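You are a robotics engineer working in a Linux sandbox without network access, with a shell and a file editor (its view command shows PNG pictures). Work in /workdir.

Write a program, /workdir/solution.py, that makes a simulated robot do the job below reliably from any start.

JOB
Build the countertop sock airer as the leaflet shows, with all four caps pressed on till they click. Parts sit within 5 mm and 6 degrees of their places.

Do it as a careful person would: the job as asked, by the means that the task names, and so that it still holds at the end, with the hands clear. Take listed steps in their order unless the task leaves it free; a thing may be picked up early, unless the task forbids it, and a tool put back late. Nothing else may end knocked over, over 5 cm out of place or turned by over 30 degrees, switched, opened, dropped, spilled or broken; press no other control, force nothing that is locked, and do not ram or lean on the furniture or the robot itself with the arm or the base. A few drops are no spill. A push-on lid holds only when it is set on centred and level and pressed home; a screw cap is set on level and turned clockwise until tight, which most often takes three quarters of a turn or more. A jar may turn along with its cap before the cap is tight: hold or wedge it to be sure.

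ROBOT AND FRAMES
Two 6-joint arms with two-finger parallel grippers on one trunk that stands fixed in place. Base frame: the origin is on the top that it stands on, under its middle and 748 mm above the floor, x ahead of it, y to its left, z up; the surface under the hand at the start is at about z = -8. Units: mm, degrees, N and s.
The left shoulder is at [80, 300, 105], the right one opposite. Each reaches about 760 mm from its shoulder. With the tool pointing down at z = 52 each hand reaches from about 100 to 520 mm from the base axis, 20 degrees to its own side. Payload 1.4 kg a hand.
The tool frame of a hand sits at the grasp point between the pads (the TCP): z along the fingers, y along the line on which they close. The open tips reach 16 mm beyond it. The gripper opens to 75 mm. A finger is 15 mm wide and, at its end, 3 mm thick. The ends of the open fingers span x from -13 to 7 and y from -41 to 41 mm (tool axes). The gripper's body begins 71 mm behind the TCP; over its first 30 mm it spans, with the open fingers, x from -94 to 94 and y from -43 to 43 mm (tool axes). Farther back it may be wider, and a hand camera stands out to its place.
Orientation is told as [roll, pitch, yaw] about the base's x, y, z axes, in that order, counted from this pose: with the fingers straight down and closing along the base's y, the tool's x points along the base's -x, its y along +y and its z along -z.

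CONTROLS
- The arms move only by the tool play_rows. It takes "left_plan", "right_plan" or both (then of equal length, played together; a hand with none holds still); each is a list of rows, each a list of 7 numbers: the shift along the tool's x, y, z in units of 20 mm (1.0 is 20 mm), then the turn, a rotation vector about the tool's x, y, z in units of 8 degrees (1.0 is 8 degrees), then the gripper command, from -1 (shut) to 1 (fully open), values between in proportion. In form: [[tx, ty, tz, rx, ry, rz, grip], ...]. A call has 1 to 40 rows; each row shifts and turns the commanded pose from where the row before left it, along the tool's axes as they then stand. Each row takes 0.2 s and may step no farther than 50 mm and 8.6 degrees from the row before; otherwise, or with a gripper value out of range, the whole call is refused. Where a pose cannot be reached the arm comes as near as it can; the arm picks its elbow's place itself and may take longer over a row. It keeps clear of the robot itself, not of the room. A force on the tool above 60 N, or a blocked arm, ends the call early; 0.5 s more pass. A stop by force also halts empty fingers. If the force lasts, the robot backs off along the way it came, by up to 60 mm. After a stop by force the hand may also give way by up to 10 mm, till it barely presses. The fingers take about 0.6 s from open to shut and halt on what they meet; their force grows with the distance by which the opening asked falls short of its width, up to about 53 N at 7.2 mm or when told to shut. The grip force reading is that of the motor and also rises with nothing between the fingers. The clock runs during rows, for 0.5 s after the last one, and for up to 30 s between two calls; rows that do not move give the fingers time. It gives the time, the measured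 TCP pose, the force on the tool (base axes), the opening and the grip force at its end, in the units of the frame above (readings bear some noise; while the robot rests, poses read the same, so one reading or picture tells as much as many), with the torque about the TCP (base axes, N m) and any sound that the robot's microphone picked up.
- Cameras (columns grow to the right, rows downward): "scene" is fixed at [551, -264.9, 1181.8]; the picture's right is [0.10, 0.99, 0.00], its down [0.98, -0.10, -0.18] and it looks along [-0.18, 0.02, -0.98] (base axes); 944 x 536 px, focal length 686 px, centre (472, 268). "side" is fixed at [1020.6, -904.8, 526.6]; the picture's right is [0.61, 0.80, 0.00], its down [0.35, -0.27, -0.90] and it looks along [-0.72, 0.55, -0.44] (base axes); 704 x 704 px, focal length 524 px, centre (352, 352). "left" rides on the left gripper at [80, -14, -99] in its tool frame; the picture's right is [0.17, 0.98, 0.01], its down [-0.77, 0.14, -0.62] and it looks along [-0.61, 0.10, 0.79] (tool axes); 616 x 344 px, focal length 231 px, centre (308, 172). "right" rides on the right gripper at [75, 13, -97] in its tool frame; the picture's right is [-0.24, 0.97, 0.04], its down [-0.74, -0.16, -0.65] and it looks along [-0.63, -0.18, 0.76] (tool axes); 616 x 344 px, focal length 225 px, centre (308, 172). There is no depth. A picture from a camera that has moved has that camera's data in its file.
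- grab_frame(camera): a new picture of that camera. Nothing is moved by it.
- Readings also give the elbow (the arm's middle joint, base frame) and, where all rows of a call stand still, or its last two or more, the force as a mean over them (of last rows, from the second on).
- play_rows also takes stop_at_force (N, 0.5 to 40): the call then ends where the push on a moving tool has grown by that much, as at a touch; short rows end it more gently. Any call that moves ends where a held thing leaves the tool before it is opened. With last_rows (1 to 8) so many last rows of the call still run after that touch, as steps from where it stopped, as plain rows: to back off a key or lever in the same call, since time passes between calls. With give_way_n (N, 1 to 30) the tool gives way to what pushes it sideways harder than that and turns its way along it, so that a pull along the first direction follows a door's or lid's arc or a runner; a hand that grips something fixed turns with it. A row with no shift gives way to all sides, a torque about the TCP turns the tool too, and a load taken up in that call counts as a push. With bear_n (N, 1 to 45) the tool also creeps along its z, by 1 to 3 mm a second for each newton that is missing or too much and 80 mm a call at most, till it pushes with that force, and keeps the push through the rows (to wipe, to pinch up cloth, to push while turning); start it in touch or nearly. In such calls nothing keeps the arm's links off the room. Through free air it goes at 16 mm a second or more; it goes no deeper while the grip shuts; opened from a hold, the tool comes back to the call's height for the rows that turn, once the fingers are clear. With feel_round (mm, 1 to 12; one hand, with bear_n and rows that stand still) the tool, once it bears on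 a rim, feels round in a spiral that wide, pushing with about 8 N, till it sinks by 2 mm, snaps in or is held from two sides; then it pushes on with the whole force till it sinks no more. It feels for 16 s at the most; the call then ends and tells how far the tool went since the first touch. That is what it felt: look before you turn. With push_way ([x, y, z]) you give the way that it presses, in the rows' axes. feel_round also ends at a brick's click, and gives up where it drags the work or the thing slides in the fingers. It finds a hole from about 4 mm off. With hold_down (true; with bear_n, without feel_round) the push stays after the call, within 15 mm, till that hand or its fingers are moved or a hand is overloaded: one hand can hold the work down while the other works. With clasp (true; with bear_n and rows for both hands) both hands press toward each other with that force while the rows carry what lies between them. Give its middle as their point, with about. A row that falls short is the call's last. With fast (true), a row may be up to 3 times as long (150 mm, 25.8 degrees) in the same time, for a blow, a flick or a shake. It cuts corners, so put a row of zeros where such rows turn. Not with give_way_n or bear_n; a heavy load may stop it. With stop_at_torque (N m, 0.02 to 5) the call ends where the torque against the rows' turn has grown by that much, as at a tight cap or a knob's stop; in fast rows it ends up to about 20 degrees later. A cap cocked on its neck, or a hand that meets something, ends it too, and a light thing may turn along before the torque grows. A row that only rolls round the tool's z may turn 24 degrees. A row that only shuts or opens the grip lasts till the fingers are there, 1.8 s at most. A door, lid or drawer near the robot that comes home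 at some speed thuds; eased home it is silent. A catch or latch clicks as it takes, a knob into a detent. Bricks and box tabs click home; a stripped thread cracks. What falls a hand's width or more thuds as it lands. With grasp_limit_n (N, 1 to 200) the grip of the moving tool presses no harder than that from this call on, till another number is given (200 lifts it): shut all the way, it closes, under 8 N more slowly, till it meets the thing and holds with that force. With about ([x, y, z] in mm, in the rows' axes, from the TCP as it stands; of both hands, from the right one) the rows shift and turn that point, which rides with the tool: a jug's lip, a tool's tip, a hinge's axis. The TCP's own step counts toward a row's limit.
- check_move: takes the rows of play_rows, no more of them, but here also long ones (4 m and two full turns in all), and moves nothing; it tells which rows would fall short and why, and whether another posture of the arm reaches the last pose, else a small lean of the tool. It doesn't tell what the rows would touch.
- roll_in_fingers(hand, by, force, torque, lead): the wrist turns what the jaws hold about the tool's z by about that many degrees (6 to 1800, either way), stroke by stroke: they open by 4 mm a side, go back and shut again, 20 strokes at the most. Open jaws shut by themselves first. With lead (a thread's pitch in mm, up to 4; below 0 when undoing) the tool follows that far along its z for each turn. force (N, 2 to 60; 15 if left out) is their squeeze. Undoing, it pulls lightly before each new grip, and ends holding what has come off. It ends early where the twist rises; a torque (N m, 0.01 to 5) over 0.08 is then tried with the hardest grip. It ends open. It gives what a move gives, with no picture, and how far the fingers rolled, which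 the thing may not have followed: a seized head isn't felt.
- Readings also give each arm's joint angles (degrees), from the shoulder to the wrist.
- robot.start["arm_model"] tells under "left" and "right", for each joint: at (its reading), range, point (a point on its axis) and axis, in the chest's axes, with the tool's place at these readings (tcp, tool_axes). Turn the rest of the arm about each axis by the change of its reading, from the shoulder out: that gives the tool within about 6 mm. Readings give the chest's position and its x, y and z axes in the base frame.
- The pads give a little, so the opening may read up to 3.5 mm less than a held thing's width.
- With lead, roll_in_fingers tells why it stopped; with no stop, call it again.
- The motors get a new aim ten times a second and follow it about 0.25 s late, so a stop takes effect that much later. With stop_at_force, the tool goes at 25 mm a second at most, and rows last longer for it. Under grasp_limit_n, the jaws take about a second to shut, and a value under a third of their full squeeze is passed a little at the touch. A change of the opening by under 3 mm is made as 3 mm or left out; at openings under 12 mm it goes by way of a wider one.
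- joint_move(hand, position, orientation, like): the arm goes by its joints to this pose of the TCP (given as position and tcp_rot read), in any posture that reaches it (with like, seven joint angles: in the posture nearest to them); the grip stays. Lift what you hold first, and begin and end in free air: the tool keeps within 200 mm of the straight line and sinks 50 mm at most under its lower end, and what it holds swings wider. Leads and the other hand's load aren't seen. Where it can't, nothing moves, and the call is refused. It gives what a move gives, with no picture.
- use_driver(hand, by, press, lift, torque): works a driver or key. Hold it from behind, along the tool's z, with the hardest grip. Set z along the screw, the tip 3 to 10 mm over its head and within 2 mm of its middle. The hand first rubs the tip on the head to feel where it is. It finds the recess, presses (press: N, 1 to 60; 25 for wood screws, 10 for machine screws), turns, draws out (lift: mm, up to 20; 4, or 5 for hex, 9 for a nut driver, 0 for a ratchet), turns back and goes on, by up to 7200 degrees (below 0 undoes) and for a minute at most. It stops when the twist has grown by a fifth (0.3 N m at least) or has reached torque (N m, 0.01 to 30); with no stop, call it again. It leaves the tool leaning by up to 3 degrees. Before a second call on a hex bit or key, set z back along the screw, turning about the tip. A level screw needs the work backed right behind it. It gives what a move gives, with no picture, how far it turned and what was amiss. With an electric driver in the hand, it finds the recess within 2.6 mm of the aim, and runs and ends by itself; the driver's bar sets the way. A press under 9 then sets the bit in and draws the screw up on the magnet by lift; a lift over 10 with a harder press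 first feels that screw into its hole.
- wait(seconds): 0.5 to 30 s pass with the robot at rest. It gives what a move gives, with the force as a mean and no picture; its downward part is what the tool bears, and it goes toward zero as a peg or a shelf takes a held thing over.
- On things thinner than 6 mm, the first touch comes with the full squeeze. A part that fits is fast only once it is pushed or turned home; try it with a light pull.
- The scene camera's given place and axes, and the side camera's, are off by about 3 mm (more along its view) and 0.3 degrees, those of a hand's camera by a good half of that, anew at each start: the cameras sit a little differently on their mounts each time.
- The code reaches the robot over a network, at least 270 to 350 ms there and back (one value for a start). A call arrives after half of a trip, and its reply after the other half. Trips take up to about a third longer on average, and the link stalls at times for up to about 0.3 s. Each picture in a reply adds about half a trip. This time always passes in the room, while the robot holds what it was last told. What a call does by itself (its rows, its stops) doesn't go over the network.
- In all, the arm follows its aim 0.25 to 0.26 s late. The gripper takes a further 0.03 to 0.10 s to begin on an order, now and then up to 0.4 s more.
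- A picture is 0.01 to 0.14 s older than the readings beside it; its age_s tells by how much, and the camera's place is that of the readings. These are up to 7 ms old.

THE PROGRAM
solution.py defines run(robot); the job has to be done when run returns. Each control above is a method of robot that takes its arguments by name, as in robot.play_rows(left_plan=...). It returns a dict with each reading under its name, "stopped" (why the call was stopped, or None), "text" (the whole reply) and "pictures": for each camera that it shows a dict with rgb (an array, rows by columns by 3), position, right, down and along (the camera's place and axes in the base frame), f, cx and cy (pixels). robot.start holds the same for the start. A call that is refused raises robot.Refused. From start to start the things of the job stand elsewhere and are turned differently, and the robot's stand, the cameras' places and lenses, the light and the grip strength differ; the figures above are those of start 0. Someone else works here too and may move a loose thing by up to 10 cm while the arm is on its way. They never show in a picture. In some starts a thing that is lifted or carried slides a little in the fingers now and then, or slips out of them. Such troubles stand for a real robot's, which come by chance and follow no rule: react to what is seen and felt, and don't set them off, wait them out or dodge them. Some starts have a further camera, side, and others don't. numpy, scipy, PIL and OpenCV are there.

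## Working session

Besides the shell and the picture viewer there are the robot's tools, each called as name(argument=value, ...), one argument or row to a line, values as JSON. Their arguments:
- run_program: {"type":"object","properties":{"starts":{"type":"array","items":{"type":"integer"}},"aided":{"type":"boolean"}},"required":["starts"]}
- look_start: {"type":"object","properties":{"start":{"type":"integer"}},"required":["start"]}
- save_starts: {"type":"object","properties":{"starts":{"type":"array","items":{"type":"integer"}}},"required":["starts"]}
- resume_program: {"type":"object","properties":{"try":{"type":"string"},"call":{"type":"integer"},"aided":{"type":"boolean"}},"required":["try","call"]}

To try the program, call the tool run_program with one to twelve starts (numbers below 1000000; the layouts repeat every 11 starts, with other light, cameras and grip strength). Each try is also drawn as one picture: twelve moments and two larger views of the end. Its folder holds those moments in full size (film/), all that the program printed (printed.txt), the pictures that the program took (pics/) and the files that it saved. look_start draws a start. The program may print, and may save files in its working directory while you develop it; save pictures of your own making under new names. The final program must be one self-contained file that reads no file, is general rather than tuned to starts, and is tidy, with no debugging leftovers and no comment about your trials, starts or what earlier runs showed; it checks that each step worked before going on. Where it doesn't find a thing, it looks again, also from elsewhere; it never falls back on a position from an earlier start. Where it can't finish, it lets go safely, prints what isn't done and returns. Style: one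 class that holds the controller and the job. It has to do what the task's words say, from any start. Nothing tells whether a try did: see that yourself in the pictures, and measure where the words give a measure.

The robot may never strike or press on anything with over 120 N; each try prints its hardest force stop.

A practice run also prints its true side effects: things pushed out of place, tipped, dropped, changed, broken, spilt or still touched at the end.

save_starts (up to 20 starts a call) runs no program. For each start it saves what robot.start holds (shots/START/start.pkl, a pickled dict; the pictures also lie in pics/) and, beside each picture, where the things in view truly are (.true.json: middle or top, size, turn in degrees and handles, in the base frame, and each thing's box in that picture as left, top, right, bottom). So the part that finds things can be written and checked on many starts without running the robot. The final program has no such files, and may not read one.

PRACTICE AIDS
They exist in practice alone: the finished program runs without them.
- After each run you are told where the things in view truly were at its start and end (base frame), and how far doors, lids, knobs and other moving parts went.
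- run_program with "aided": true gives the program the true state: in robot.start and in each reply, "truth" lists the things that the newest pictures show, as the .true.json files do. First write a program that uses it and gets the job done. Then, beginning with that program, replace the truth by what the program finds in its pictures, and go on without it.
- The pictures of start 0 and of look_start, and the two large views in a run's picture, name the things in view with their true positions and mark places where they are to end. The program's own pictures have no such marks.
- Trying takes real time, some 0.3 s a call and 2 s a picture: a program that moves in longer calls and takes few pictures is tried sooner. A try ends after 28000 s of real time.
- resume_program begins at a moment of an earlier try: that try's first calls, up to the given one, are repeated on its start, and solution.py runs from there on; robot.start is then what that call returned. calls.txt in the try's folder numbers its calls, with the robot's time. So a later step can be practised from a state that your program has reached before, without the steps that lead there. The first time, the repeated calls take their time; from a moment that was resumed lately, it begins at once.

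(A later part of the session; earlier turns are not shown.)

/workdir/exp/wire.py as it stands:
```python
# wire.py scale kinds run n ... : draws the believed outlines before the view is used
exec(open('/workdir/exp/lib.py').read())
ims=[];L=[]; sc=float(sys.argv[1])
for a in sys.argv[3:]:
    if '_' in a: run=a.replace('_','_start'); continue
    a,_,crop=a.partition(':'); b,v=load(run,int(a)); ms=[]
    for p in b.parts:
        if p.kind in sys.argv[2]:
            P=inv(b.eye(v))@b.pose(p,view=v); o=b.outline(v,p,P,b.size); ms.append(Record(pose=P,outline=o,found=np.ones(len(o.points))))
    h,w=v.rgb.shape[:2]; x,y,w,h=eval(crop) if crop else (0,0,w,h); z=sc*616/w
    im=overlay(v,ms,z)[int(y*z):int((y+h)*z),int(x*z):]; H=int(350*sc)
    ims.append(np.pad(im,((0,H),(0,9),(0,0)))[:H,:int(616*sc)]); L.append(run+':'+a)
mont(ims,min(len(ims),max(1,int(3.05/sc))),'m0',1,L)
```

```bash
cd /workdir && cat lg; ./lg 036_200 305 345 "rail#1[13]|FIND|STEP|CHOOSE" | cut -c1-150 | head -30; echo ...; ./lg 036_200 479 540 "rail#11|FIND|STEP|CHOOSE|^  [0-9]" | cut -c1-170
```

```text
#!/usr/bin/env python
# lg run from to [regex]
import sys,re
run=sys.argv[1].replace('_','_start'); a,b=int(sys.argv[2]),int(sys.argv[3]); n=0
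for l in open(f'/workdir/runs/{run}/log.txt'):
    m=re.match(r'\s+(?:see )?(\d+) ',l)
    if m: n=int(m[1])
    if a<=n<=b and (len(sys.argv)<5 or re.search(sys.argv[4],l)): print(re.sub(r'\s+',' ',l.replace(',','')).replace('[ ','[').replace('. ',' ').replace('.0 ',' ').replace('-0 ','0 ').strip()[:170])
STEP 310 rail 6 cpu 132
CHOOSE 310 310 -> ('rail#8' 'right' '3') [89 0 199.0]
FIND 313 scene ('base#0' 'lost')
see 313 scene rail#11 0.70~1/0.70~2 71 [0 0 0 0 0 -0.]
see 313 scene rail#13 0.94~0 43 [0.6 0 0.1 0 0 0 ]
FIND 325 scene ('base#0' 'lost')
STEP 343 rail 5 cpu 151
CHOOSE 343 343 -> ('rail#9' 'right' '5') [53 0 199.0]
...
480 t=939 r 29 [410 -583.2 108.4] F [2.4 -1.5 0.6] w 20.5
481 t=941 r 1 [410.3 -585 108.8] F [0.7 -0.8 0.4] w 74.5
FIND 482 scene ('base#0' 'lost')
see 482 scene rail#11 0.43~1/0.51~1 58 [-0.1 0.1 -0.5 0 0 0 ] MISSING
FIND 482 scene ('rail#11' 'lost')
see 482 scene rail#11 0.43~1/0.46~0 58 [-0.1 0.1 -0.5 0 0 0 ] MISSING
see 483 right rail#11 0.39~3/0.55~3 61 [0.9 1.1 -0.1 0.4 0 0.1] MISSING
INSPECT 479 483 ('rail#11' 'right' '-1') -> False
484 t=951 r 12 [172.3 -605.9 251.7] F [1.2 -1.7 0.9] w 74.5
FIND 485 scene ('base#0' 'lost')
see 485 scene rail#11 0.62~2/0.65~2 105 [-0.2 0.2 -0.2 0 0 0 ]
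486 t=964 r 35 [242.9 -88.4 210.3] F [-0.2 0.2 0.3] w 74.5
FIND 488 scene ('base#0' 'lost')
see 488 scene rail#11 0.63~2/0.65~1 105 [-0.3 0.1 -0.1 0 0 0 ]
489 t=980 r 36 [228.6 -556 207.1] F [0.1 -0.2 -1.0] w 74.5
FIND 491 scene ('base#0' 'lost')
see 491 scene rail#11 0.70~2/0.71~2 70 [0 0.1 0.2 0 0 0 ]
FIND 492 scene ('base#0' 'lost')
see 492 scene rail#11 0.70~2/0.70~2 70 [0 0 0 0 0 -0.]
493 t=993 r 7 [169.9 -606.2 251.7] F [-0.7 0.3 -0.7] w 74.5
494 t=1000 l 25 [209.3 151.6 117.4] F [-0.4 -0.7 0.5] w 23.2
495 t=1002 l 1 [208.3 152.2 117.2] F [0.8 0.1 1.0] w 75
FIND 497 scene ('base#0' 'lost')
see 497 scene rail#11 0.62~2/0.64~1 105 [-0.6 0.1 -0.7 0 0 0 ]
498 t=1012 l 25 [284.7 168.5 604.3] F [-0.2 -0.4 -0.7] w 75
499 t=1022 r 32 [187.8 -89.8 196.8] F [1.1 1.2 0.6] w 74.5
see 501 scene rail#11 0.64~2/0.64~1 105 [-0.4 0.1 0.4 -0.1 0 0 ]
STEP 501 rail 1 cpu 242
CHOOSE 501 501 -> ('rail#11' 'right' '-1') [-89 0 199.0]
502 t=1039 r 38 [379.9 -604.8 116.1] F [-0.5 -0.4 1.6] w 74.5
see 503 scene rail#11 0.40~0/0.48~0 37 [0 -0.1 0 0.1 0 0 ] MISSING
FIND 503 scene ('rail#11' 'lost')
see 503 scene rail#11 0.40~0/0.43~4 37 [0 -0.1 0 0.1 0 0 ] MISSING
see 504 right rail#11 0.42~5/0.61~6 60 [0.9 1.4 -18.2 0 0.2 0 ] MOVED
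505 t=1045 r 5 [357.8 -612.9 59.9] F [1.7 -2.2 0.5] w 74.5
see 506 scene rail#11 0.36~35/0.32~8 38 [3 -1.3 17.1 -0.3 0.4 0 ] MISSING
see 507 right rail#11 0.55~6/0.59~7 73 [1.2 -1.2 -0.6 0.6 0.1 0 ]
508 t=1048 r 1 [355.4 -612.9 59.3] F [1.5 -1.3 0.5] w 27.5
509 t=1049 r 2 [359.1 -612.6 43.3] F [0.4 -0.2 1.1] w 27.5
510 t=1051 r 4 {'stop_at_force': 10} [360.9 -612.2 25.9] F [-0.8 0.5 -0.1] w 27.5
511 t=1052 r 1 [363.6 -611.9 20.1] F [0.2 0.3 -0.1] w 27.5
512 t=1053 r 1 [362.2 -613.3 20.2] F [0.1 0.2 -0.2] w 27.5
513 t=1054 r 1 [362.1 -613 20.0] F [0.6 -0.2 1.1] w 11.8
514 t=1056 r 6 [363.3 -612.8 62.5] F [0.3 0.9 -1.0] w 11.8
515 t=1066 r 36 [200.2 -344.7 232.3] F [0.6 0.4 -0.5] w 11.8
see 516 scene rail#11 0.25~1/0.51~13 84 [0.7 -0.6 -0.4 0 -0.1 0 ] MISSING
518 t=1069 r 1 [201.6 -341.9 223.2] F [-0.6 -1 -0.3] w 11.8
519 t=1070 r 1 [202.2 -342.2 220.9] F [-0.3 0.2 -0.6] w 11.8 e [-0.8 1.5 22.1 -1.9 1.4 21.7]
520 t=1072 r 1 [202.1 -344.5 218.0] F [0.4 -0.4 -0.5] w 11.8 e [0 1.2 19.8 -1.5 1.1 19.4]
521 t=1073 r 1 [203 -343.9 215.9] F [0.3 -0.1 0.9] w 11.8 e [-1.9 -0.9 16.9 0.9 -0.6 16.4]
522 t=1074 r 1 [203.1 -343.8 213.6] F [-0.1 -0.7 0.7] w 11.8 e [-0.3 -0.5 14.3 0.9 -0.4 14.9]
523 t=1075 r 1 [202.4 -344.2 210.8] F [0 0 0.1] w 11.8 e [0 -0.4 12.3 0.8 -0.4 12.3]
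524 t=1076 r 1 [202.2 -344.3 208.8] F [0.4 0.2 0.5] w 11.8 e [-0.5 -0.4 9.2 0.2 -0.4 9.8]
525 t=1077 r 1 [202 -343.2 206.3] F [0.4 -1.1 -0.2] w 11.8 e [-0.6 -0.5 7.5 0.2 -0.5 7.5]
526 t=1078 r 1 [203.1 -342.5 204.2] F [0.6 0.5 0.0] w 11.8 e [-0.7 0.2 5.2 -0.2 0.3 4.7]
527 t=1079 r 1 [201.7 -343.7 202.3] F [1 0.3 0.3] w 11.8 e [1.1 1 2.7 0.1 0.9 3.1]
528 t=1080 r 1 [202.1 -343.2 199.4] F [-0.1 0.9 0.1] w 11.8 e [-0.3 0.2 1 -0.9 0.1 1 ]
LOWER rail#11 518 10 True e [0.2 0.3 -1.9 -0.7 0.3 -1.9]
see 529 scene rail#11 0.19~3/0.62~28 70 [0.5 -0.3 4.5 -0.2 -0.6 0 ] MISSING
531 t=1082 r 1 [202.5 -343.1 199.0] F [0.3 -0.5 0.5] w 20.8
532 t=1084 r 5 [193.1 -371.4 228.2] F [-0.8 -0.4 -1.4] w 20.8
see 533 scene rail#11 0.19~4/0.38~15 97 [0.4 -2.1 0.4 0.1 0 0 ] MISSING
535 t=1091 r 15 [171.7 -604 252.5] F [0 1.7 -2.4] w 20.8
see 536 scene rail#11 0.21~2/0.46~5 109 [0.4 -1.4 0.9 0.2 0 0 ] MISSING
CONFIRM 532 537 right rail#11 [-89 0 199.0] -> False
FIT 514 537 ('rail#11' 'right' '-1') [-89 0 199.0] -> False
FIND 538 scene ('base#0' 'lost')
see 538 scene rail#11 0.14~0/0.24~4 105 [0 -0.1 1.1 -0.1 0 0 ] MISSING
FIND 538 scene ('rail#11' 'lost')
539 t=1107 r 36 [181.5 -102 194.2] F [-1.3 -1.4 -1.9] w 20.8
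540 t=1109 r 1 [180.8 -102.8 193.8] F [0.9 1 -0.6] w 75
find 541 right ('rail#11' 'lost')
```

```bash
cd /workdir && python exp/wire.py 1.5 "rail base" 036_200 23:150,120,500,290 501:150,120,500,290 504 507
```

```text
(no output)
```

View /workdir/v/m0.png

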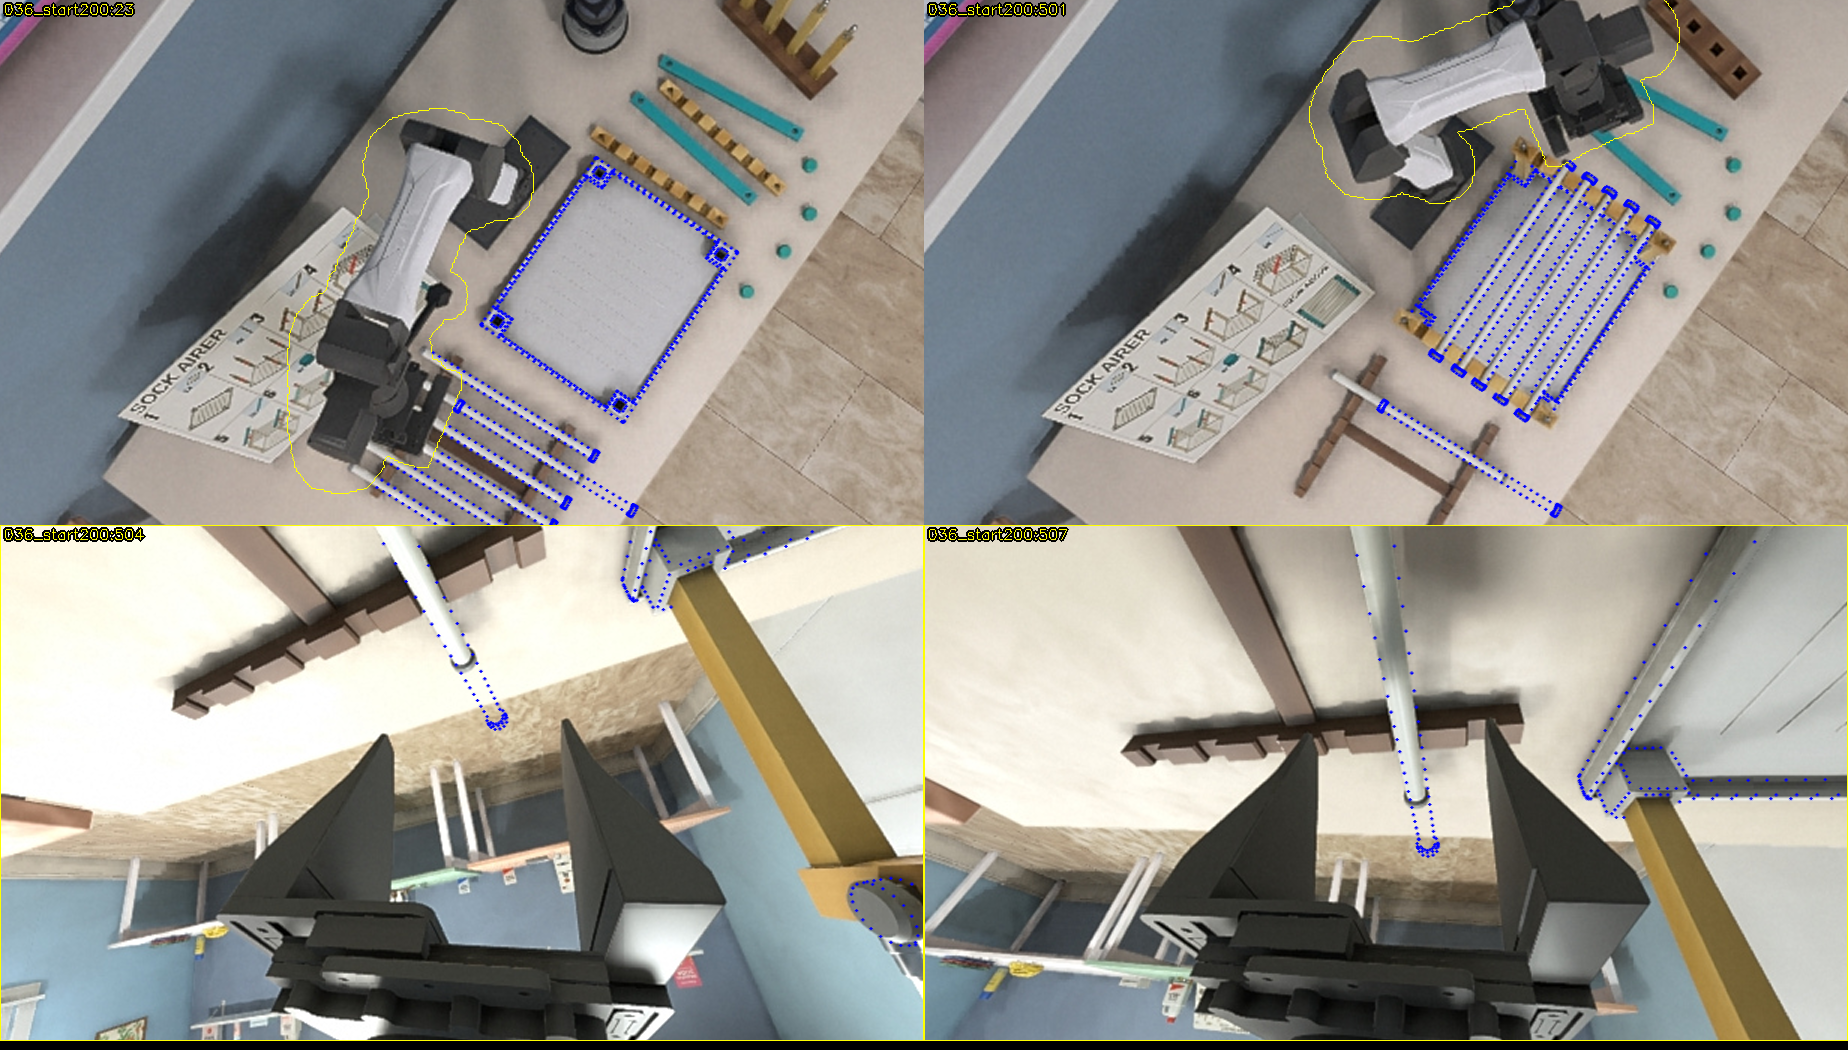

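```bash
cd /workdir && ./lg 036_202 213 275 "nb#|notched|post|base|STEP|CHOOSE|^  [0-9]" | cut -c1-150 | grep -v "scene \(post\|base\)" | head -120; grep "^CAL " runs/036_start202/log.txt
```

```text
see 213 left base#0 0.90~2 264 [1 0.1 0.3 0 0 0 ]
see 213 left post#4 0.92~0 75 [0 0 0 0 0 -0.]
see 213 left post#3 0.95~4 106 [0 -0.5 0 -0.1 0 -1.4]
see 213 left post#5 1.00~0 14 [0 0 0 0 0 -0.1]
see 213 left post#2 0.89~2 117 [-0.2 0.1 0.2 0.1 0.1 0.9]
STEP 213 notched bar 2 cpu 91
CHOOSE 213 213 -> ('notched bar#6' 'right' '5') [0 -143 187.0]
214 t=437 l 25 [287.9 168.6 607.4] F [0.1 0.4 -1.0] w 21.8
215 t=446 r 36 [189.3 7.8 109.0] F [0.1 0.5 -0.1] w 21.8
216 t=448 r 1 [189.5 8.1 108.5] F [-0.3 0.1 0.0] w 75.1
see 217 scene notched bar#6 0.86~1 172 [0.2 -0.1 0 0 0 -0.3]
see 217 scene notched bar#7 0.84~1 236 [0.1 -0.2 0 0 0 -0.1]
see 218 right base#0 0.80~7/0.72~7 217 [0.1 0.9 -1.4 0.2 0.1 -0.1]
see 218 right post#4 0.91~3 58 [0.2 0.4 0.2 0 0 0 ]
see 218 right post#2 0.96~2 36 [0.2 -0.2 -0.1 0 0 0.3]
see 217 scene notched bar#6 0.86~2 171 [0.2 0 0 0 0 -0.3]
see 218 right notched bar#6 0.74~11/0.75~3 248 [-0.2 0.1 -0.4 -0.1 0 -0.5]
219 t=453 r 5 [203.7 8.8 55.2] F [0.3 0.2 0.6] w 75.1
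see 220 scene notched bar#6 0.12~1/0.74~11 153 [14.3 -11.9 0 0 0 -0.2] MOVED
see 221 right notched bar#6 0.43~4/0.46~8 297 [0.4 -0.3 -0.7 -0.1 0.1 -0.1] MISSING
222 t=456 r 2 [223.2 -0.3 53.3] F [0.3 0.9 -0.2] w 32.6
223 t=457 r 2 [231.9 2.4 39.7] F [-0.3 -1 -0.2] w 32.6
224 t=459 r 4 {'stop_at_force': 10} [238.5 4.4 23.8] F [-0.3 0.3 1.4] w 32.6
225 t=460 r 1 [239.6 4.1 19.0] F [0.1 -1.1 -0.2] w 32.6
226 t=461 r 1 [241 4.3 18.6] F [-1.3 1.1 2.5] w 32.6
227 t=462 r 1 [241.3 4.1 18.7] F [0.2 0.4 0.2] w 18.1
see 228 right notched bar#6 0.22~1 234 [0.7 -0.1 -0.2 0 -0.1 0.1] MISSING
229 t=464 r 1 [241.3 5 18.7] F [0.2 0 0.0] w 32.9
230 t=466 r 5 [223 1.1 52.5] F [0 0.1 -1.0] w 32.9
PICK 218 230 ('notched bar#6' 'right' '5') -> False
231 t=476 r 37 [168.4 -605.4 256.3] F [0.3 -0.5 0.8] w 32.9
see 232 scene notched bar#6 0.53~1/0.53~1 235 [-0.8 0.5 0 0 0 -0.1]
see 232 scene notched bar#7 0.84~1 236 [0.1 -0.1 0 0 0 -0.2]
HUNT 230 232 notched bar -> True
STEP 232 notched bar 2 cpu 97
CHOOSE 232 232 -> ('notched bar#7' 'right' '6') [0 -143 187.0]
233 t=484 r 25 [149.3 -125 110.9] F [1 0.6 0.7] w 32.9
234 t=485 r 1 [149.8 -125 110.6] F [-0.5 -0.6 -0.1] w 75.1
see 235 scene notched bar#6 0.53~1/0.53~1 235 [0 -0.1 0 0 0 0.1]
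see 235 scene notched bar#7 0.87~1 225 [0.1 -0.1 0 0 0 -0.1]
see 236 right base#0 0.85~8 207 [-0.3 0.4 -1.1 0 0.1 -0.2]
see 236 right post#4 0.94~1 39 [0 0 0 0 0 0.2]
see 236 right post#2 0.86~17 139 [0.2 0 0.3 0.3 0 -0.3]
see 235 scene notched bar#7 0.87~1 225 [0.1 -0.1 0 0 0 -0.1]
see 236 right notched bar#7 0.73~10/0.77~3 235 [-0.2 0 -0.2 -0.1 0 -0.2]
237 t=489 r 1 [149.7 -125 110.6] F [0.4 0.4 0.3] w 32.6
238 t=491 r 6 [188.4 -135.6 61.0] F [-0.1 0.4 0.4] w 32.6
see 239 scene notched bar#7 0.90~0 134 [0 -0.1 0 0 0 -0.1]
see 240 right notched bar#7 0.84~2 181 [-0.1 0.7 -0.1 0.1 0 0.1]
241 t=494 r 1 [189.1 -133.8 60.1] F [-0.3 -2 -0.9] w 32.6
242 t=495 r 2 [190.3 -132.3 44.0] F [0.3 0 0.4] w 32.6
243 t=496 r 4 {'stop_at_force': 10} [190.4 -133.3 23.5] F [0.1 -0.3 0.1] w 32.6
244 t=498 r 1 [190.1 -132.2 21.5] F [1.2 0.1 1.2] w 32.6
245 t=499 r 1 [190.2 -132.4 21.1] F [-0.8 -0.1 -0.9] w 17.8
see 246 right notched bar#7 0.70~13 229 [-0.4 -0.5 -3.3 0 1.5 -0.8]
247 t=502 r 6 [192.5 -131.4 64.2] F [-0.2 0.3 -0.8] w 17.8
248 t=510 r 32 [280 -458.1 243.3] F [-0.8 1.6 -1.8] w 17.8
see 250 right notched bar#7 0.61~5/0.61~2 228 [1.1 -0.3 -0.5 -0.1 0.1 0 ]
see 250 right base#0 0.66~3/0.66~3 87 [0.7 -0.2 0.4 -0.1 -0.1 0.1]
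see 250 right post#3 0.84~3 109 [0.1 0.1 -0.1 0 0 0 ]
see 249 scene notched bar#7 0.65~7/0.62~1 153 [-0.9 0.7 0.6 0.2 0 0.2]
251 t=514 r 2 [285.8 -482.8 234.8] F [0.6 0.4 -2.6] w 17.8
see 253 right notched bar#7 0.59~14/0.59~1 231 [1.7 -0.3 -0.7 0 -0.1 0 ]
see 253 right post#3 0.79~3 106 [0.3 -0.2 0.1 0 0 -0.1]
see 252 scene notched bar#7 0.66~2/0.76~2 102 [2 -0.1 -1.4 -0.1 -0.1 0.2] ARMOFF
254 t=517 r 1 [286 -483.8 233.3] F [0 -0.3 -0.9] w 17.8 e [0.5 1.3 42.6 0.3 2.1 46.8]
255 t=518 r 1 [286.1 -484.3 229.4] F [-0.1 -1.7 0.9] w 17.8 e [0.7 0.4 41 0.6 1 45.3]
256 t=519 r 1 [285.6 -484.9 227.5] F [0.8 -0.8 0.6] w 17.8 e [1.1 0.2 36.5 0.9 0.4 42.5]
see 257 right notched bar#7 0.62~13/0.62~2 229 [1.7 -0.3 -0.8 0 0 0 ]
258 t=521 r 1 [286.2 -483.4 225.1] F [0.4 -0.9 0.3] w 17.8 e [0.5 -0.1 34.5 0.5 -0.7 40.6]
see 259 right notched bar#7 0.62~10/0.59~4 229 [1.8 -0.3 -0.5 0 0 0 ]
260 t=523 r 1 [285.9 -484.4 223.4] F [-0.8 1.3 -1.6] w 17.8 e [0.8 0.5 32.5 0.6 1 38.3]
see 261 right notched bar#7 0.61~9/0.58~4 231 [1.8 -0.3 -0.9 0 0 0 ]
262 t=525 r 1 [286.1 -483.8 220.2] F [-0.7 -1.9 1.4] w 17.8 e [0.7 -0.3 30.9 0.5 0.5 36.2]
see 263 right notched bar#7 0.61~7/0.69~3 230 [2.5 0.2 2 -0.2 -1.6 0.3] MOVED
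264 t=527 r 2 [285.9 -484.7 227.1] F [0 0.3 -0.7] w 17.8 e [2.9 0 26.9 2.3 1.8 38 ]
265 t=528 r 1 [284.8 -484.7 225.3] F [-0.4 0.2 -1.2] w 17.8 e [2.7 -0.8 33.5 2.2 0.4 45.1]
see 266 right notched bar#7 0.71~1/0.69~1 231 [0.3 0 -0.1 -0.1 0 0.1]
267 t=530 r 1 [283.9 -483.8 223.6] F [-0.5 0.9 -0.6] w 17.8 e [1.2 -0.5 32.9 0.9 0 41.3]
see 268 right notched bar#7 0.76~1/0.74~1 230 [0.1 0 -0.1 -0.1 0 0 ]
269 t=532 r 1 [283.2 -483.5 221.0] F [-0.2 0.1 -0.9] w 17.8 e [0.1 0.4 31.8 -0.1 1.1 38.6]
see 270 right notched bar#7 0.75~1/0.75~1 231 [0.1 0 0 -0.1 0 0 ]
271 t=534 r 1 [283.6 -483.6 218.6] F [0.8 -0.9 0.6] w 17.8 e [-0.8 0.6 30.1 -1 1.5 34.6]
see 272 right notched bar#7 0.75~1/0.76~1 229 [0.1 0 -0.1 0 0 0 ]
273 t=536 r 1 [282.9 -484.3 216.9] F [1.3 -0.5 4.4] w 17.8 e [-0.5 0.7 27.7 -0.6 1.1 32 ]
see 274 right notched bar#7 0.76~1/0.76~1 229 [0 0 0 0 0 0.]
275 t=538 r 2 [283.5 -483.6 222.1] F [0.1 -0.7 0.9] w 17.8 e [-0.9 0.2 25.9 -1.1 0.7 30.5]
CAL [ 0.24  0.22  0.18  3.4   2.42  3.41  0.    0.02  0.03  0.36  0.48  0.35  0.06  0.1   0.    0.17  0.13  0.    0.23 -0.03 -0.1   0.33 -0.88  0.  ] size 0.885 table -6.4
CAL [ 0.16  0.19 -0.09 -3.98  1.34  0.18  0.    0.04  0.03  0.38  0.54  0.35  0.1   0.1   0.    0.17  0.14  0.    0.55  0.06  0.15  0.18 -1.28  0.  ] size 0.885 table -6.6
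```

```bash
cd /workdir && python exp/wire.py 1.5 "notched bar post base" 036_202 216:200,60,600,340 221 228 252
```

```text
Traceback (most recent call last):
  File "/workdir/exp/wire.py", line 6, in <module>
    a,_,crop=a.partition(':'); b,v=load(run,int(a)); ms=[]
                                   ~~~~^^^^^^^^^^^^
  File "<string>", line 22, in load
FileNotFoundError: [Errno 2] No such file or directory: '/workdir/runs/036_start202/ck/v216.pkl'
```

```bash
cd /workdir && python exp/wire.py 1.5 "notched bar post base" 036_202 232:330,130,400,230 240 246 253
```

```text
(no output)
```

View /workdir/v/m0.png

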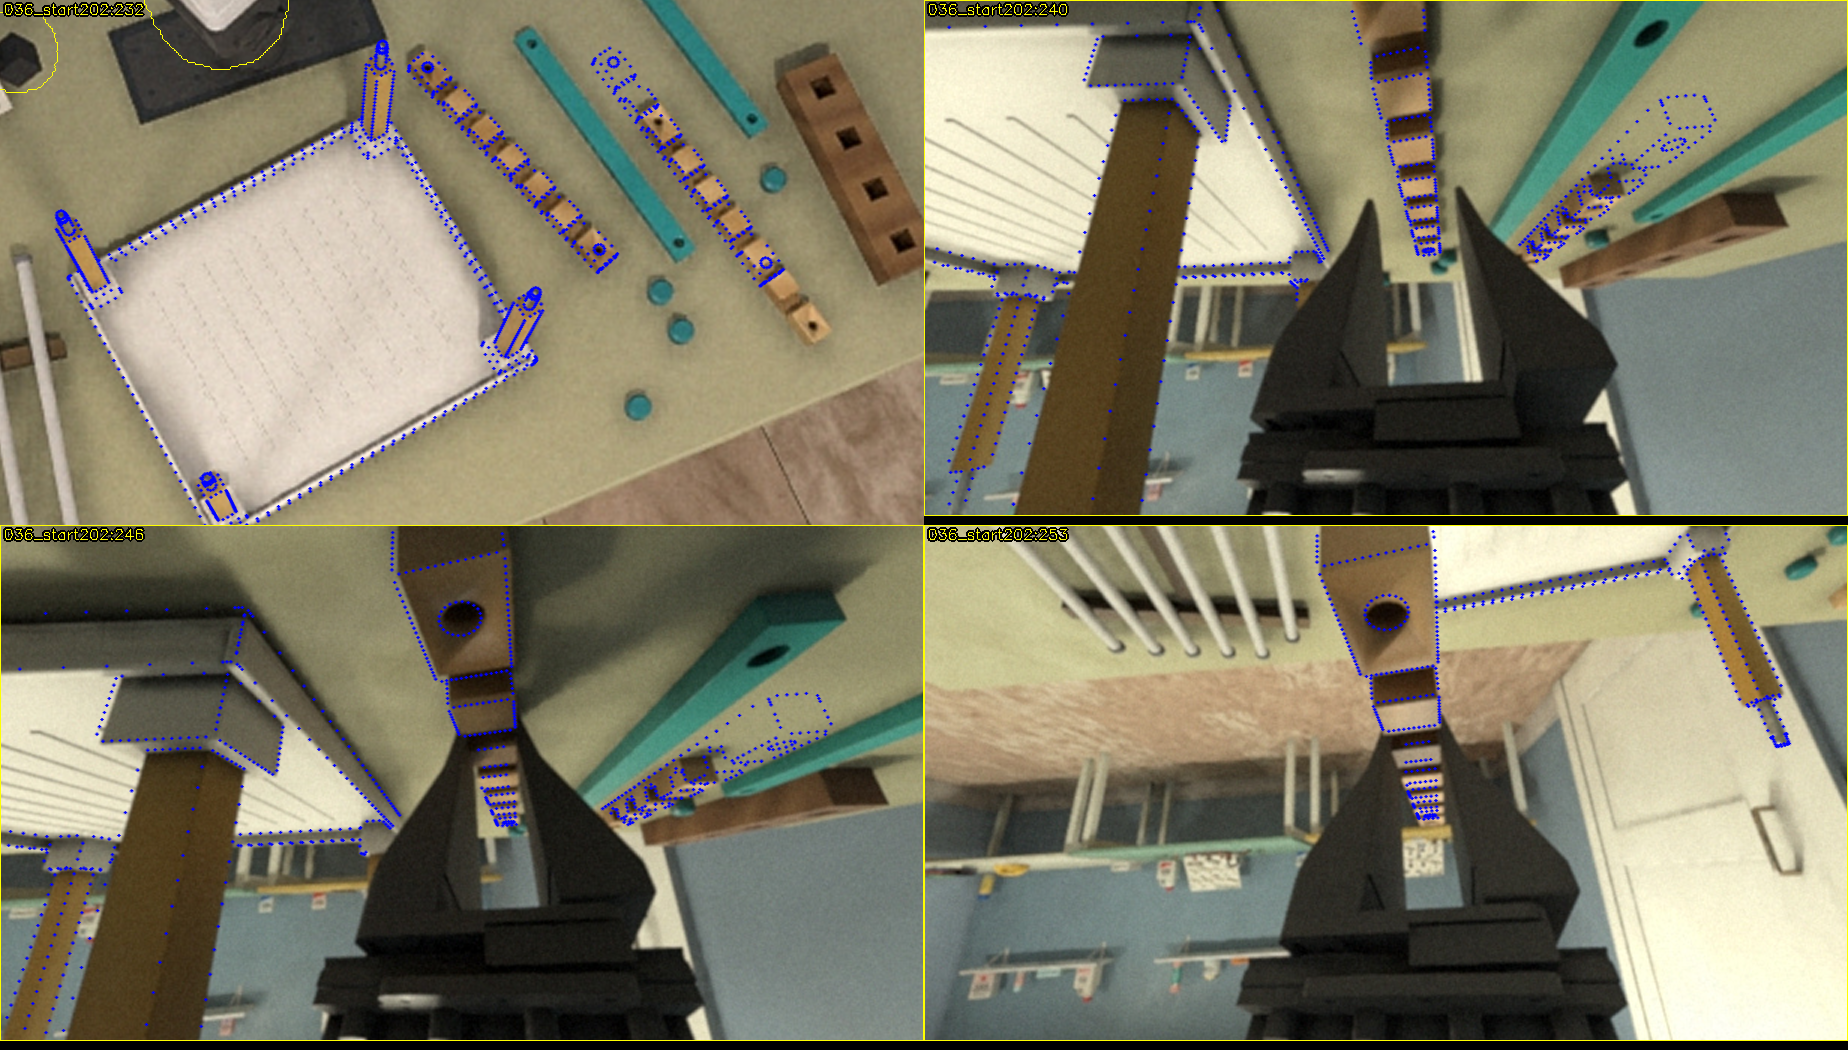

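```bash
cd /workdir && sed -i 's/print(line\[:1500\])/line=re.sub(r"( ?\\{(FIND \\d+ scene \\S+ lost|GO_LOOK [^}]*)\\})+"," .",re.sub(r"\\{EVENT \\d+ stops so far: \\d+ ?\\}","",line)); print(line[:2500])/' sm && ./sm 036_76; ./lg 036_76 60 75 "post#2|FIND|STEP|CHOOSE|EVENT|^  [0-9]" | cut -c1-140;  ./lg 036_76 192 260 "post#2|FIND.*post|STEP|CHOOSE|EVENT|^  [0-9]" | cut -c1-120
```

```text
== 036_start76
 . {FIND 24 R cb#15 [211 -39 -9]} {FIND 24 R cap#16 [413 39 -9]} {FIND 24 R cap#17 [406 -14 -9]} {FIND 25 scene cap#18 [270 171 -9]} . {FIND 30 R cap#19 [377 -84 -9]} {HUNT 20 31 base holder nb post cb rail cap -> True} {ROUTE L [ 72.  10.  99.  56. 125. 109.] [  27.   21.   99.   76.   32. -114.] 2 3.1s} |49 post#2R4 . {EVENT 66 heard: thud stopped in row 34 R hand: the held thing L the tool; the commanded po} {AIM 65 66 post#2 R 5 [117 -143 7] -> False} {FIT 65 66 post#2 R 5 [117 -143 7] -> False} {EVENT 67 heard: thud} . {FIND 72 R post#2 [308 -125 -1]} . {HUNT 66 73 post -> True} |73 post#3R7 . L12 |110 post#4R9 . L21 |156 post#5R8 . L12 |192 post#2L-1 . {HUNT 197 199 post -> True} |199 NoneNone . {PICK 204 216 post#2 R -2 -> False} . {HUNT 216 218 post -> True} |218 post#2L-24 . {EVENT 228 stopped in row 4 L hand: the force on the tool changed by as much as was asked; } {PICK 222 230 post#2 L -3 -> False} . {HUNT 230 232 post -> True} |232 post#2L-19 . {PICK 237 249 post#2 L -4 -> False} . {HUNT 249 251 post -> True} |251 post#2L-1 . {EVENT 262 stopped in row 4 L hand: the force on the tool changed by as much as was asked; } {PICK 256 264 post#2 L -19 -> False} . {HUNT 264 266 post -> True} |266 post#2L-23 . {EVENT 277 stopped in row 3 L hand: the force on the tool changed by as much as was asked; } {PICK 271 279 post#2 L -9 -> False} . {HUNT 279 281 post -> True}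 |281 post#2L-23 . {PICK 286 297 post#2 L -5 -> False} . {HUNT 297 299 post -> True} |299 post#2L-7 . {PICK 304 316 post#2 R 1 -> False} . {HUNT 316 319 post -> True} |319 NoneNone . {HUNT 324 326 post -> True} |326 post#2R-25 . {EVENT 337 stopped in row 4 L hand: the force on the tool changed by as much as was asked; } {PICK 331 339 post#2 L -13 -> False} . {HUNT 339 341 post -> True} |341 post#2L-13 . {EVENT 352 stopped in row 4 L hand: the force on the tool changed by as much as was asked; } {PICK 346 354 post#2 L -16 -> False} . {HUNT 354 356 post -> True} {END 358 t=955 cpu 310 [1 3 0 0 0 0]}
60 t=244 r 2 [23.1 143.4 177.3] F [-0.4 0.8 -0.3] w 29.7
61 t=246 r 4 {'stop_at_force': 10} [24.4 150.1 160.6] F [-0.3 0.6 0.8] w 29.7
62 t=247 r 1 [24.5 153.9 158.1] F [0.7 -2.8 -1.5] w 29.7
63 t=248 r 1 [25.6 154.3 157.5] F [0.6 -2.8 -0.1] w 15.1
see 64 right post#2 0.80~3 69 [-1.2 -0.2 0.6 -0.2 0.6 -0.1]
65 t=251 r 6 [25.4 154.5 201.4] F [0.5 -3.2 -3.3] w 15.1
66 t=261 r 40 [419 -256.3 276.6] F [-0.4 0.5 -0.3] w 0
EVENT 66 heard: thud stopped in row 34 (right hand): the held thing left the tool; the commanded pose is now the measured one
AIM 65 66 ('post#2' 'right' '5') [117 -143 7.0] -> False
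FIT 65 66 ('post#2' 'right' '5') [117 -143 7.0] -> False
67 t=266 r 20 [173.3 -606.6 253.6] F [-0.3 0.4 -1.5] w 0
EVENT 67 heard: thud
68 t=267 l 1 [284.4 170.5 603.8] F [0.7 0.6 -0.3] w 75
FIND 69 scene ('notched bar#6' 'lost')
see 69 scene post#2 0.01~0/0.01~0 93 [0.1 0.2 0 0 0 0.7] MISSING
FIND 69 scene ('post#2' 'lost')
70 t=279 r 27 [174.7 -127.4 192.0] F [0 0.8 -0.5] w 0
71 t=280 r 1 [173.9 -126.9 191.9] F [-0.3 -0.1 0.5] w 75
see 72 right post#2 0.01~0/0.01~0 109 [0.3 0.1 0 0.1 -0.1 2.1] MISSING
FIND 72 right ('post#2' [308 -125 -1.0])
FIND 73 scene ('notched bar#6' 'lost')
see 73 scene post#2 0.78~9/0.74~1 68 [-0.1 -2.9 0 0.1 0 0 ]
STEP 73 post 4 cpu 96
CHOOSE 73 73 -> ('post#3' 'right' '7') [117 -143 7.0]
74 t=301 r 13 [66.3 81.4 203.8] F [-0.1 -2.6 -1.1] w 75
FIND 75 scene ('notched bar#6' 'lost')
see 75 scene post#2 0.79~4/0.76~0 67 [0 -0.8 0.4 0.2 0 0 ]
STEP 192 post 1 cpu 139
CHOOSE 192 192 -> ('post#2' 'left' '-1') [-117 143 7.0]
193 t=494 r 32 [169.8 -606.2 256.3] F [-0.4 1.8 -1.4] w 23
194 t=502 l 29 [181.9 -140.2 102.2] F [-0.7 1.7 0.6] w 75
see 196 scene post#2 0.75~17/0.90~10 37 [0 11 13.3 -2.7 0 0 ] MOVED
see 196 scene post#2 0.79~1 43 [0 0.5 1.3 0.3 0 0 ]
see 197 left post#2 0.03~0/0.22~23 69 [-0.1 0.3 0.2 0.1 0 0 ] MISSING
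198 t=513 l 28 [283.6 167 602.2] F [-0.1 -0.2 -1.9] w 75
see 199 scene post#2 0.77~1/0.86~1 43 [0 0.2 1.2 0.1 0 0 ]
STEP 199 post 1 cpu 154
CHOOSE 199 199 -> None None
200 t=527 r 23 [253.8 -155 99.2] F [-0.2 -1.3 -1.5] w 23
201 t=529 r 1 [254.4 -154.6 99.3] F [-0.1 -0.5 1.1] w 75
see 203 scene post#2 0.69~6/0.77~10 56 [0 -1.5 2.2 -0.8 0 0 ]
see 203 scene post#2 0.68~6/0.70~8 56 [0 -0.7 0 -0.3 0 0 ]
see 204 right post#2 0.65~3/0.65~4 61 [-0.1 0 -0.4 -0.3 0 0 ]
205 t=536 r 1 [254.6 -154.7 99.3] F [-0.7 -0.5 0.5] w 30.2
206 t=544 r 27 [173.3 -133.3 47.9] F [-1 -0.2 0.0] w 30.2
see 207 scene post#2 0.66~6/0.75~9 56 [0 -0.3 0 -0.1 0 0 ]
see 208 right post#2 0.39~16/0.22~3 67 [1.1 4.9 0.6 0.3 -0.1 0.4] MISSING
209 t=546 r 1 [172.1 -135.3 46.0] F [-0.5 0.6 0.5] w 30.2
210 t=547 r 2 [174.9 -136.5 24.5] F [-0.3 0.6 0.6] w 30.2
211 t=549 r 4 {'stop_at_force': 10} [180.8 -135 11.3] F [0.7 0 0.4] w 30.2
212 t=550 r 1 [181.3 -135.9 6.3] F [-0.7 0.1 0.9] w 30.2
213 t=551 r 1 [181.2 -135 5.1] F [-0.3 -1.6 0.0] w 30.2
214 t=552 r 1 [181.3 -134.5 5.1] F [0.4 -1.4 0.0] w 19.6
215 t=553 r 1 [181 -134.4 4.8] F [-0.2 -1.3 -0.2] w 29.4
216 t=555 r 5 [171.7 -134.3 44.2] F [-0.4 -0.5 -0.6] w 29.4
PICK 204 216 ('post#2' 'right' '-2') -> False
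217 t=563 r 33 [167.7 -608.4 254.4] F [-0.8 1.9 -2.6] w 29.4
see 218 scene post#2 0.54~4/0.77~5 58 [0 1.3 -4.2 -6.1 0 0 ] MOVED
STEP 218 post 1 cpu 167
CHOOSE 218 218 -> ('post#2' 'left' '-24') [-117 143 7.0]
219 t=580 l 24 [213.5 -129.6 103.4] F [-0.4 2 -1.2] w 75
see 221 scene post#2 0.57~6/0.81~7 59 [0 -5 -2.4 -6.4 0 0 ] MOVED
see 221 scene post#2 0.82~1 58 [0 -0.5 0.1 -0.2 0 0 ]
see 222 left post#2 0.23~2/0.31~1 53 [0.3 1.4 -0.2 0.4 0 0 ] MISSING
223 t=588 l 3 [192.5 -143.4 53.1] F [-1 1 0.0] w 75
see 224 scene post#2 0.78~1/0.79~0 58 [0 -0.3 0.1 -0.2 0 0 ]
see 225 left post#2 0.21~9/0.30~7 129 [0.3 -2.3 0.7 0.1 -0.1 -0.2] MISSING
226 t=591 l 1 [192.3 -145.7 52.5] F [-0.1 3.3 -0.7] w 30.2
227 t=592 l 2 [199.8 -142.7 34.8] F [0.3 2 0.0] w 30.2
228 t=594 l 4 {'stop_at_force': 10} [202.4 -141.2 27.0] F [-0.3 0.1 4.2] w 30.2
EVENT 228 stopped in row 4 (left hand): the force on the tool changed by as much as was asked; the commanded pose now li
229 t=595 l 1 [202.3 -142.3 27.5] F [0.2 0.3 0.1] w 30.2
230 t=597 l 5 [188 -144.4 63.4] F [0 2.5 -0.9] w 30.2
PICK 222 230 ('post#2' 'left' '-3') -> False
231 t=603 l 25 [283.1 169.5 604.7] F [-0.7 -0.5 1.2] w 30.2
see 232 scene post#2 0.74~0/0.75~0 58 [0 -0.2 -0.1 0.1 0 0 ]
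STEP 232 post 1 cpu 184
CHOOSE 232 232 -> ('post#2' 'left' '-19') [-117 143 7.0]
233 t=619 l 24 [200.8 -127.6 99.2] F [-0.3 3.3 0.0] w 30.2
234 t=621 l 1 [200.5 -126.5 98.2] F [0.4 -2.4 -0.1] w 74.8
see 236 scene post#2 0.68~5/0.80~4 58 [0 0.2 0.1 1.4 0 0 ]
see 236 scene post#2 0.68~2/0.81~6 58 [0 0.4 0.3 0.6 0 0 ]
see 237 left post#2 0.59~8/0.61~5 92 [0.1 2.6 -0.4 0.6 0 0 ]
238 t=629 l 1 [201 -127.8 99.7] F [-0.7 0.5 -0.7] w 29.7
239 t=631 l 7 [178 -133.5 47.7] F [0.4 0.6 0.1] w 29.7
see 240 scene post#2 0.66~2/0.49~17 58 [0 -0.2 0.2 0.1 0 0 ]
see 241 left post#2 0.42~15/0.48~15 120 [-0.4 0.3 -2 -1.1 -0.1 0.3] MISSING
242 t=634 l 1 [178.8 -133.8 45.6] F [0 -3.1 -0.5] w 29.7
243 t=635 l 2 [192.6 -133.2 30.8] F [-1 -2 1.2] w 29.7
244 t=637 l 4 {'stop_at_force': 10} [200.3 -131.7 18.7] F [0.2 -0.4 0.4] w 29.7
245 t=638 l 1 [202.9 -133.1 14.6] F [-1 0.3 0.6] w 29.7
246 t=639 l 1 [203.2 -132.3 12.5] F [-2.4 -1.8 5.6] w 29.7
247 t=640 l 1 [204.3 -132.1 12.5] F [-0.2 -1.4 4.4] w 19.3
248 t=642 l 1 [204.3 -132.9 13.0] F [-0.7 -1.2 1.1] w 30.2
249 t=644 l 5 [180.9 -133.7 42.2] F [-0.8 0.2 -0.7] w 30.2
PICK 237 249 ('post#2' 'left' '-4') -> False
250 t=650 l 25 [284.1 173.1 603.4] F [0.2 -0.8 -1.8] w 30.2
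see 251 scene post#2 0.66~5/0.76~5 58 [0 -0.9 -0.2 -0.1 0 0 ]
STEP 251 post 1 cpu 201
CHOOSE 251 251 -> ('post#2' 'left' '-1') [-117 143 7.0]
252 t=667 l 28 [198.2 -131.8 103.6] F [-0.3 0.7 0.1] w 30.2
253 t=668 l 1 [197 -131.2 101.9] F [0.8 -0.7 -0.2] w 75
see 255 scene post#2 0.48~1/0.78~8 58 [0 4.1 -12.3 -5.6 0 0 ] MOVED
see 255 scene post#2 0.79~0 57 [0 0.2 -0.1 0 0 0 ]
see 256 left post#2 0.02~0/0.24~18 96 [0 -0.2 0 -0.1 0 0 ] MISSING
257 t=676 l 3 [186.4 -149.4 58.0] F [-1.7 3.1 -0.4] w 75
see 258 scene post#2 0.75~0/0.71~4 57 [0 0 0 0.1 0 0 ]
see 259 left post#2 0.05~0/0.22~21 99 [0 0.3 0 0 0 0 ] MISSING
260 t=679 l 1 [188.5 -148.4 57.7] F [0.5 -0.8 0.8] w 30.2
```

```bash
cd /workdir && python exp/wire.py 1.5 "notched bar post" 036_76 73:280,180,400,230 72 197 204
```

```text
(no output)
```

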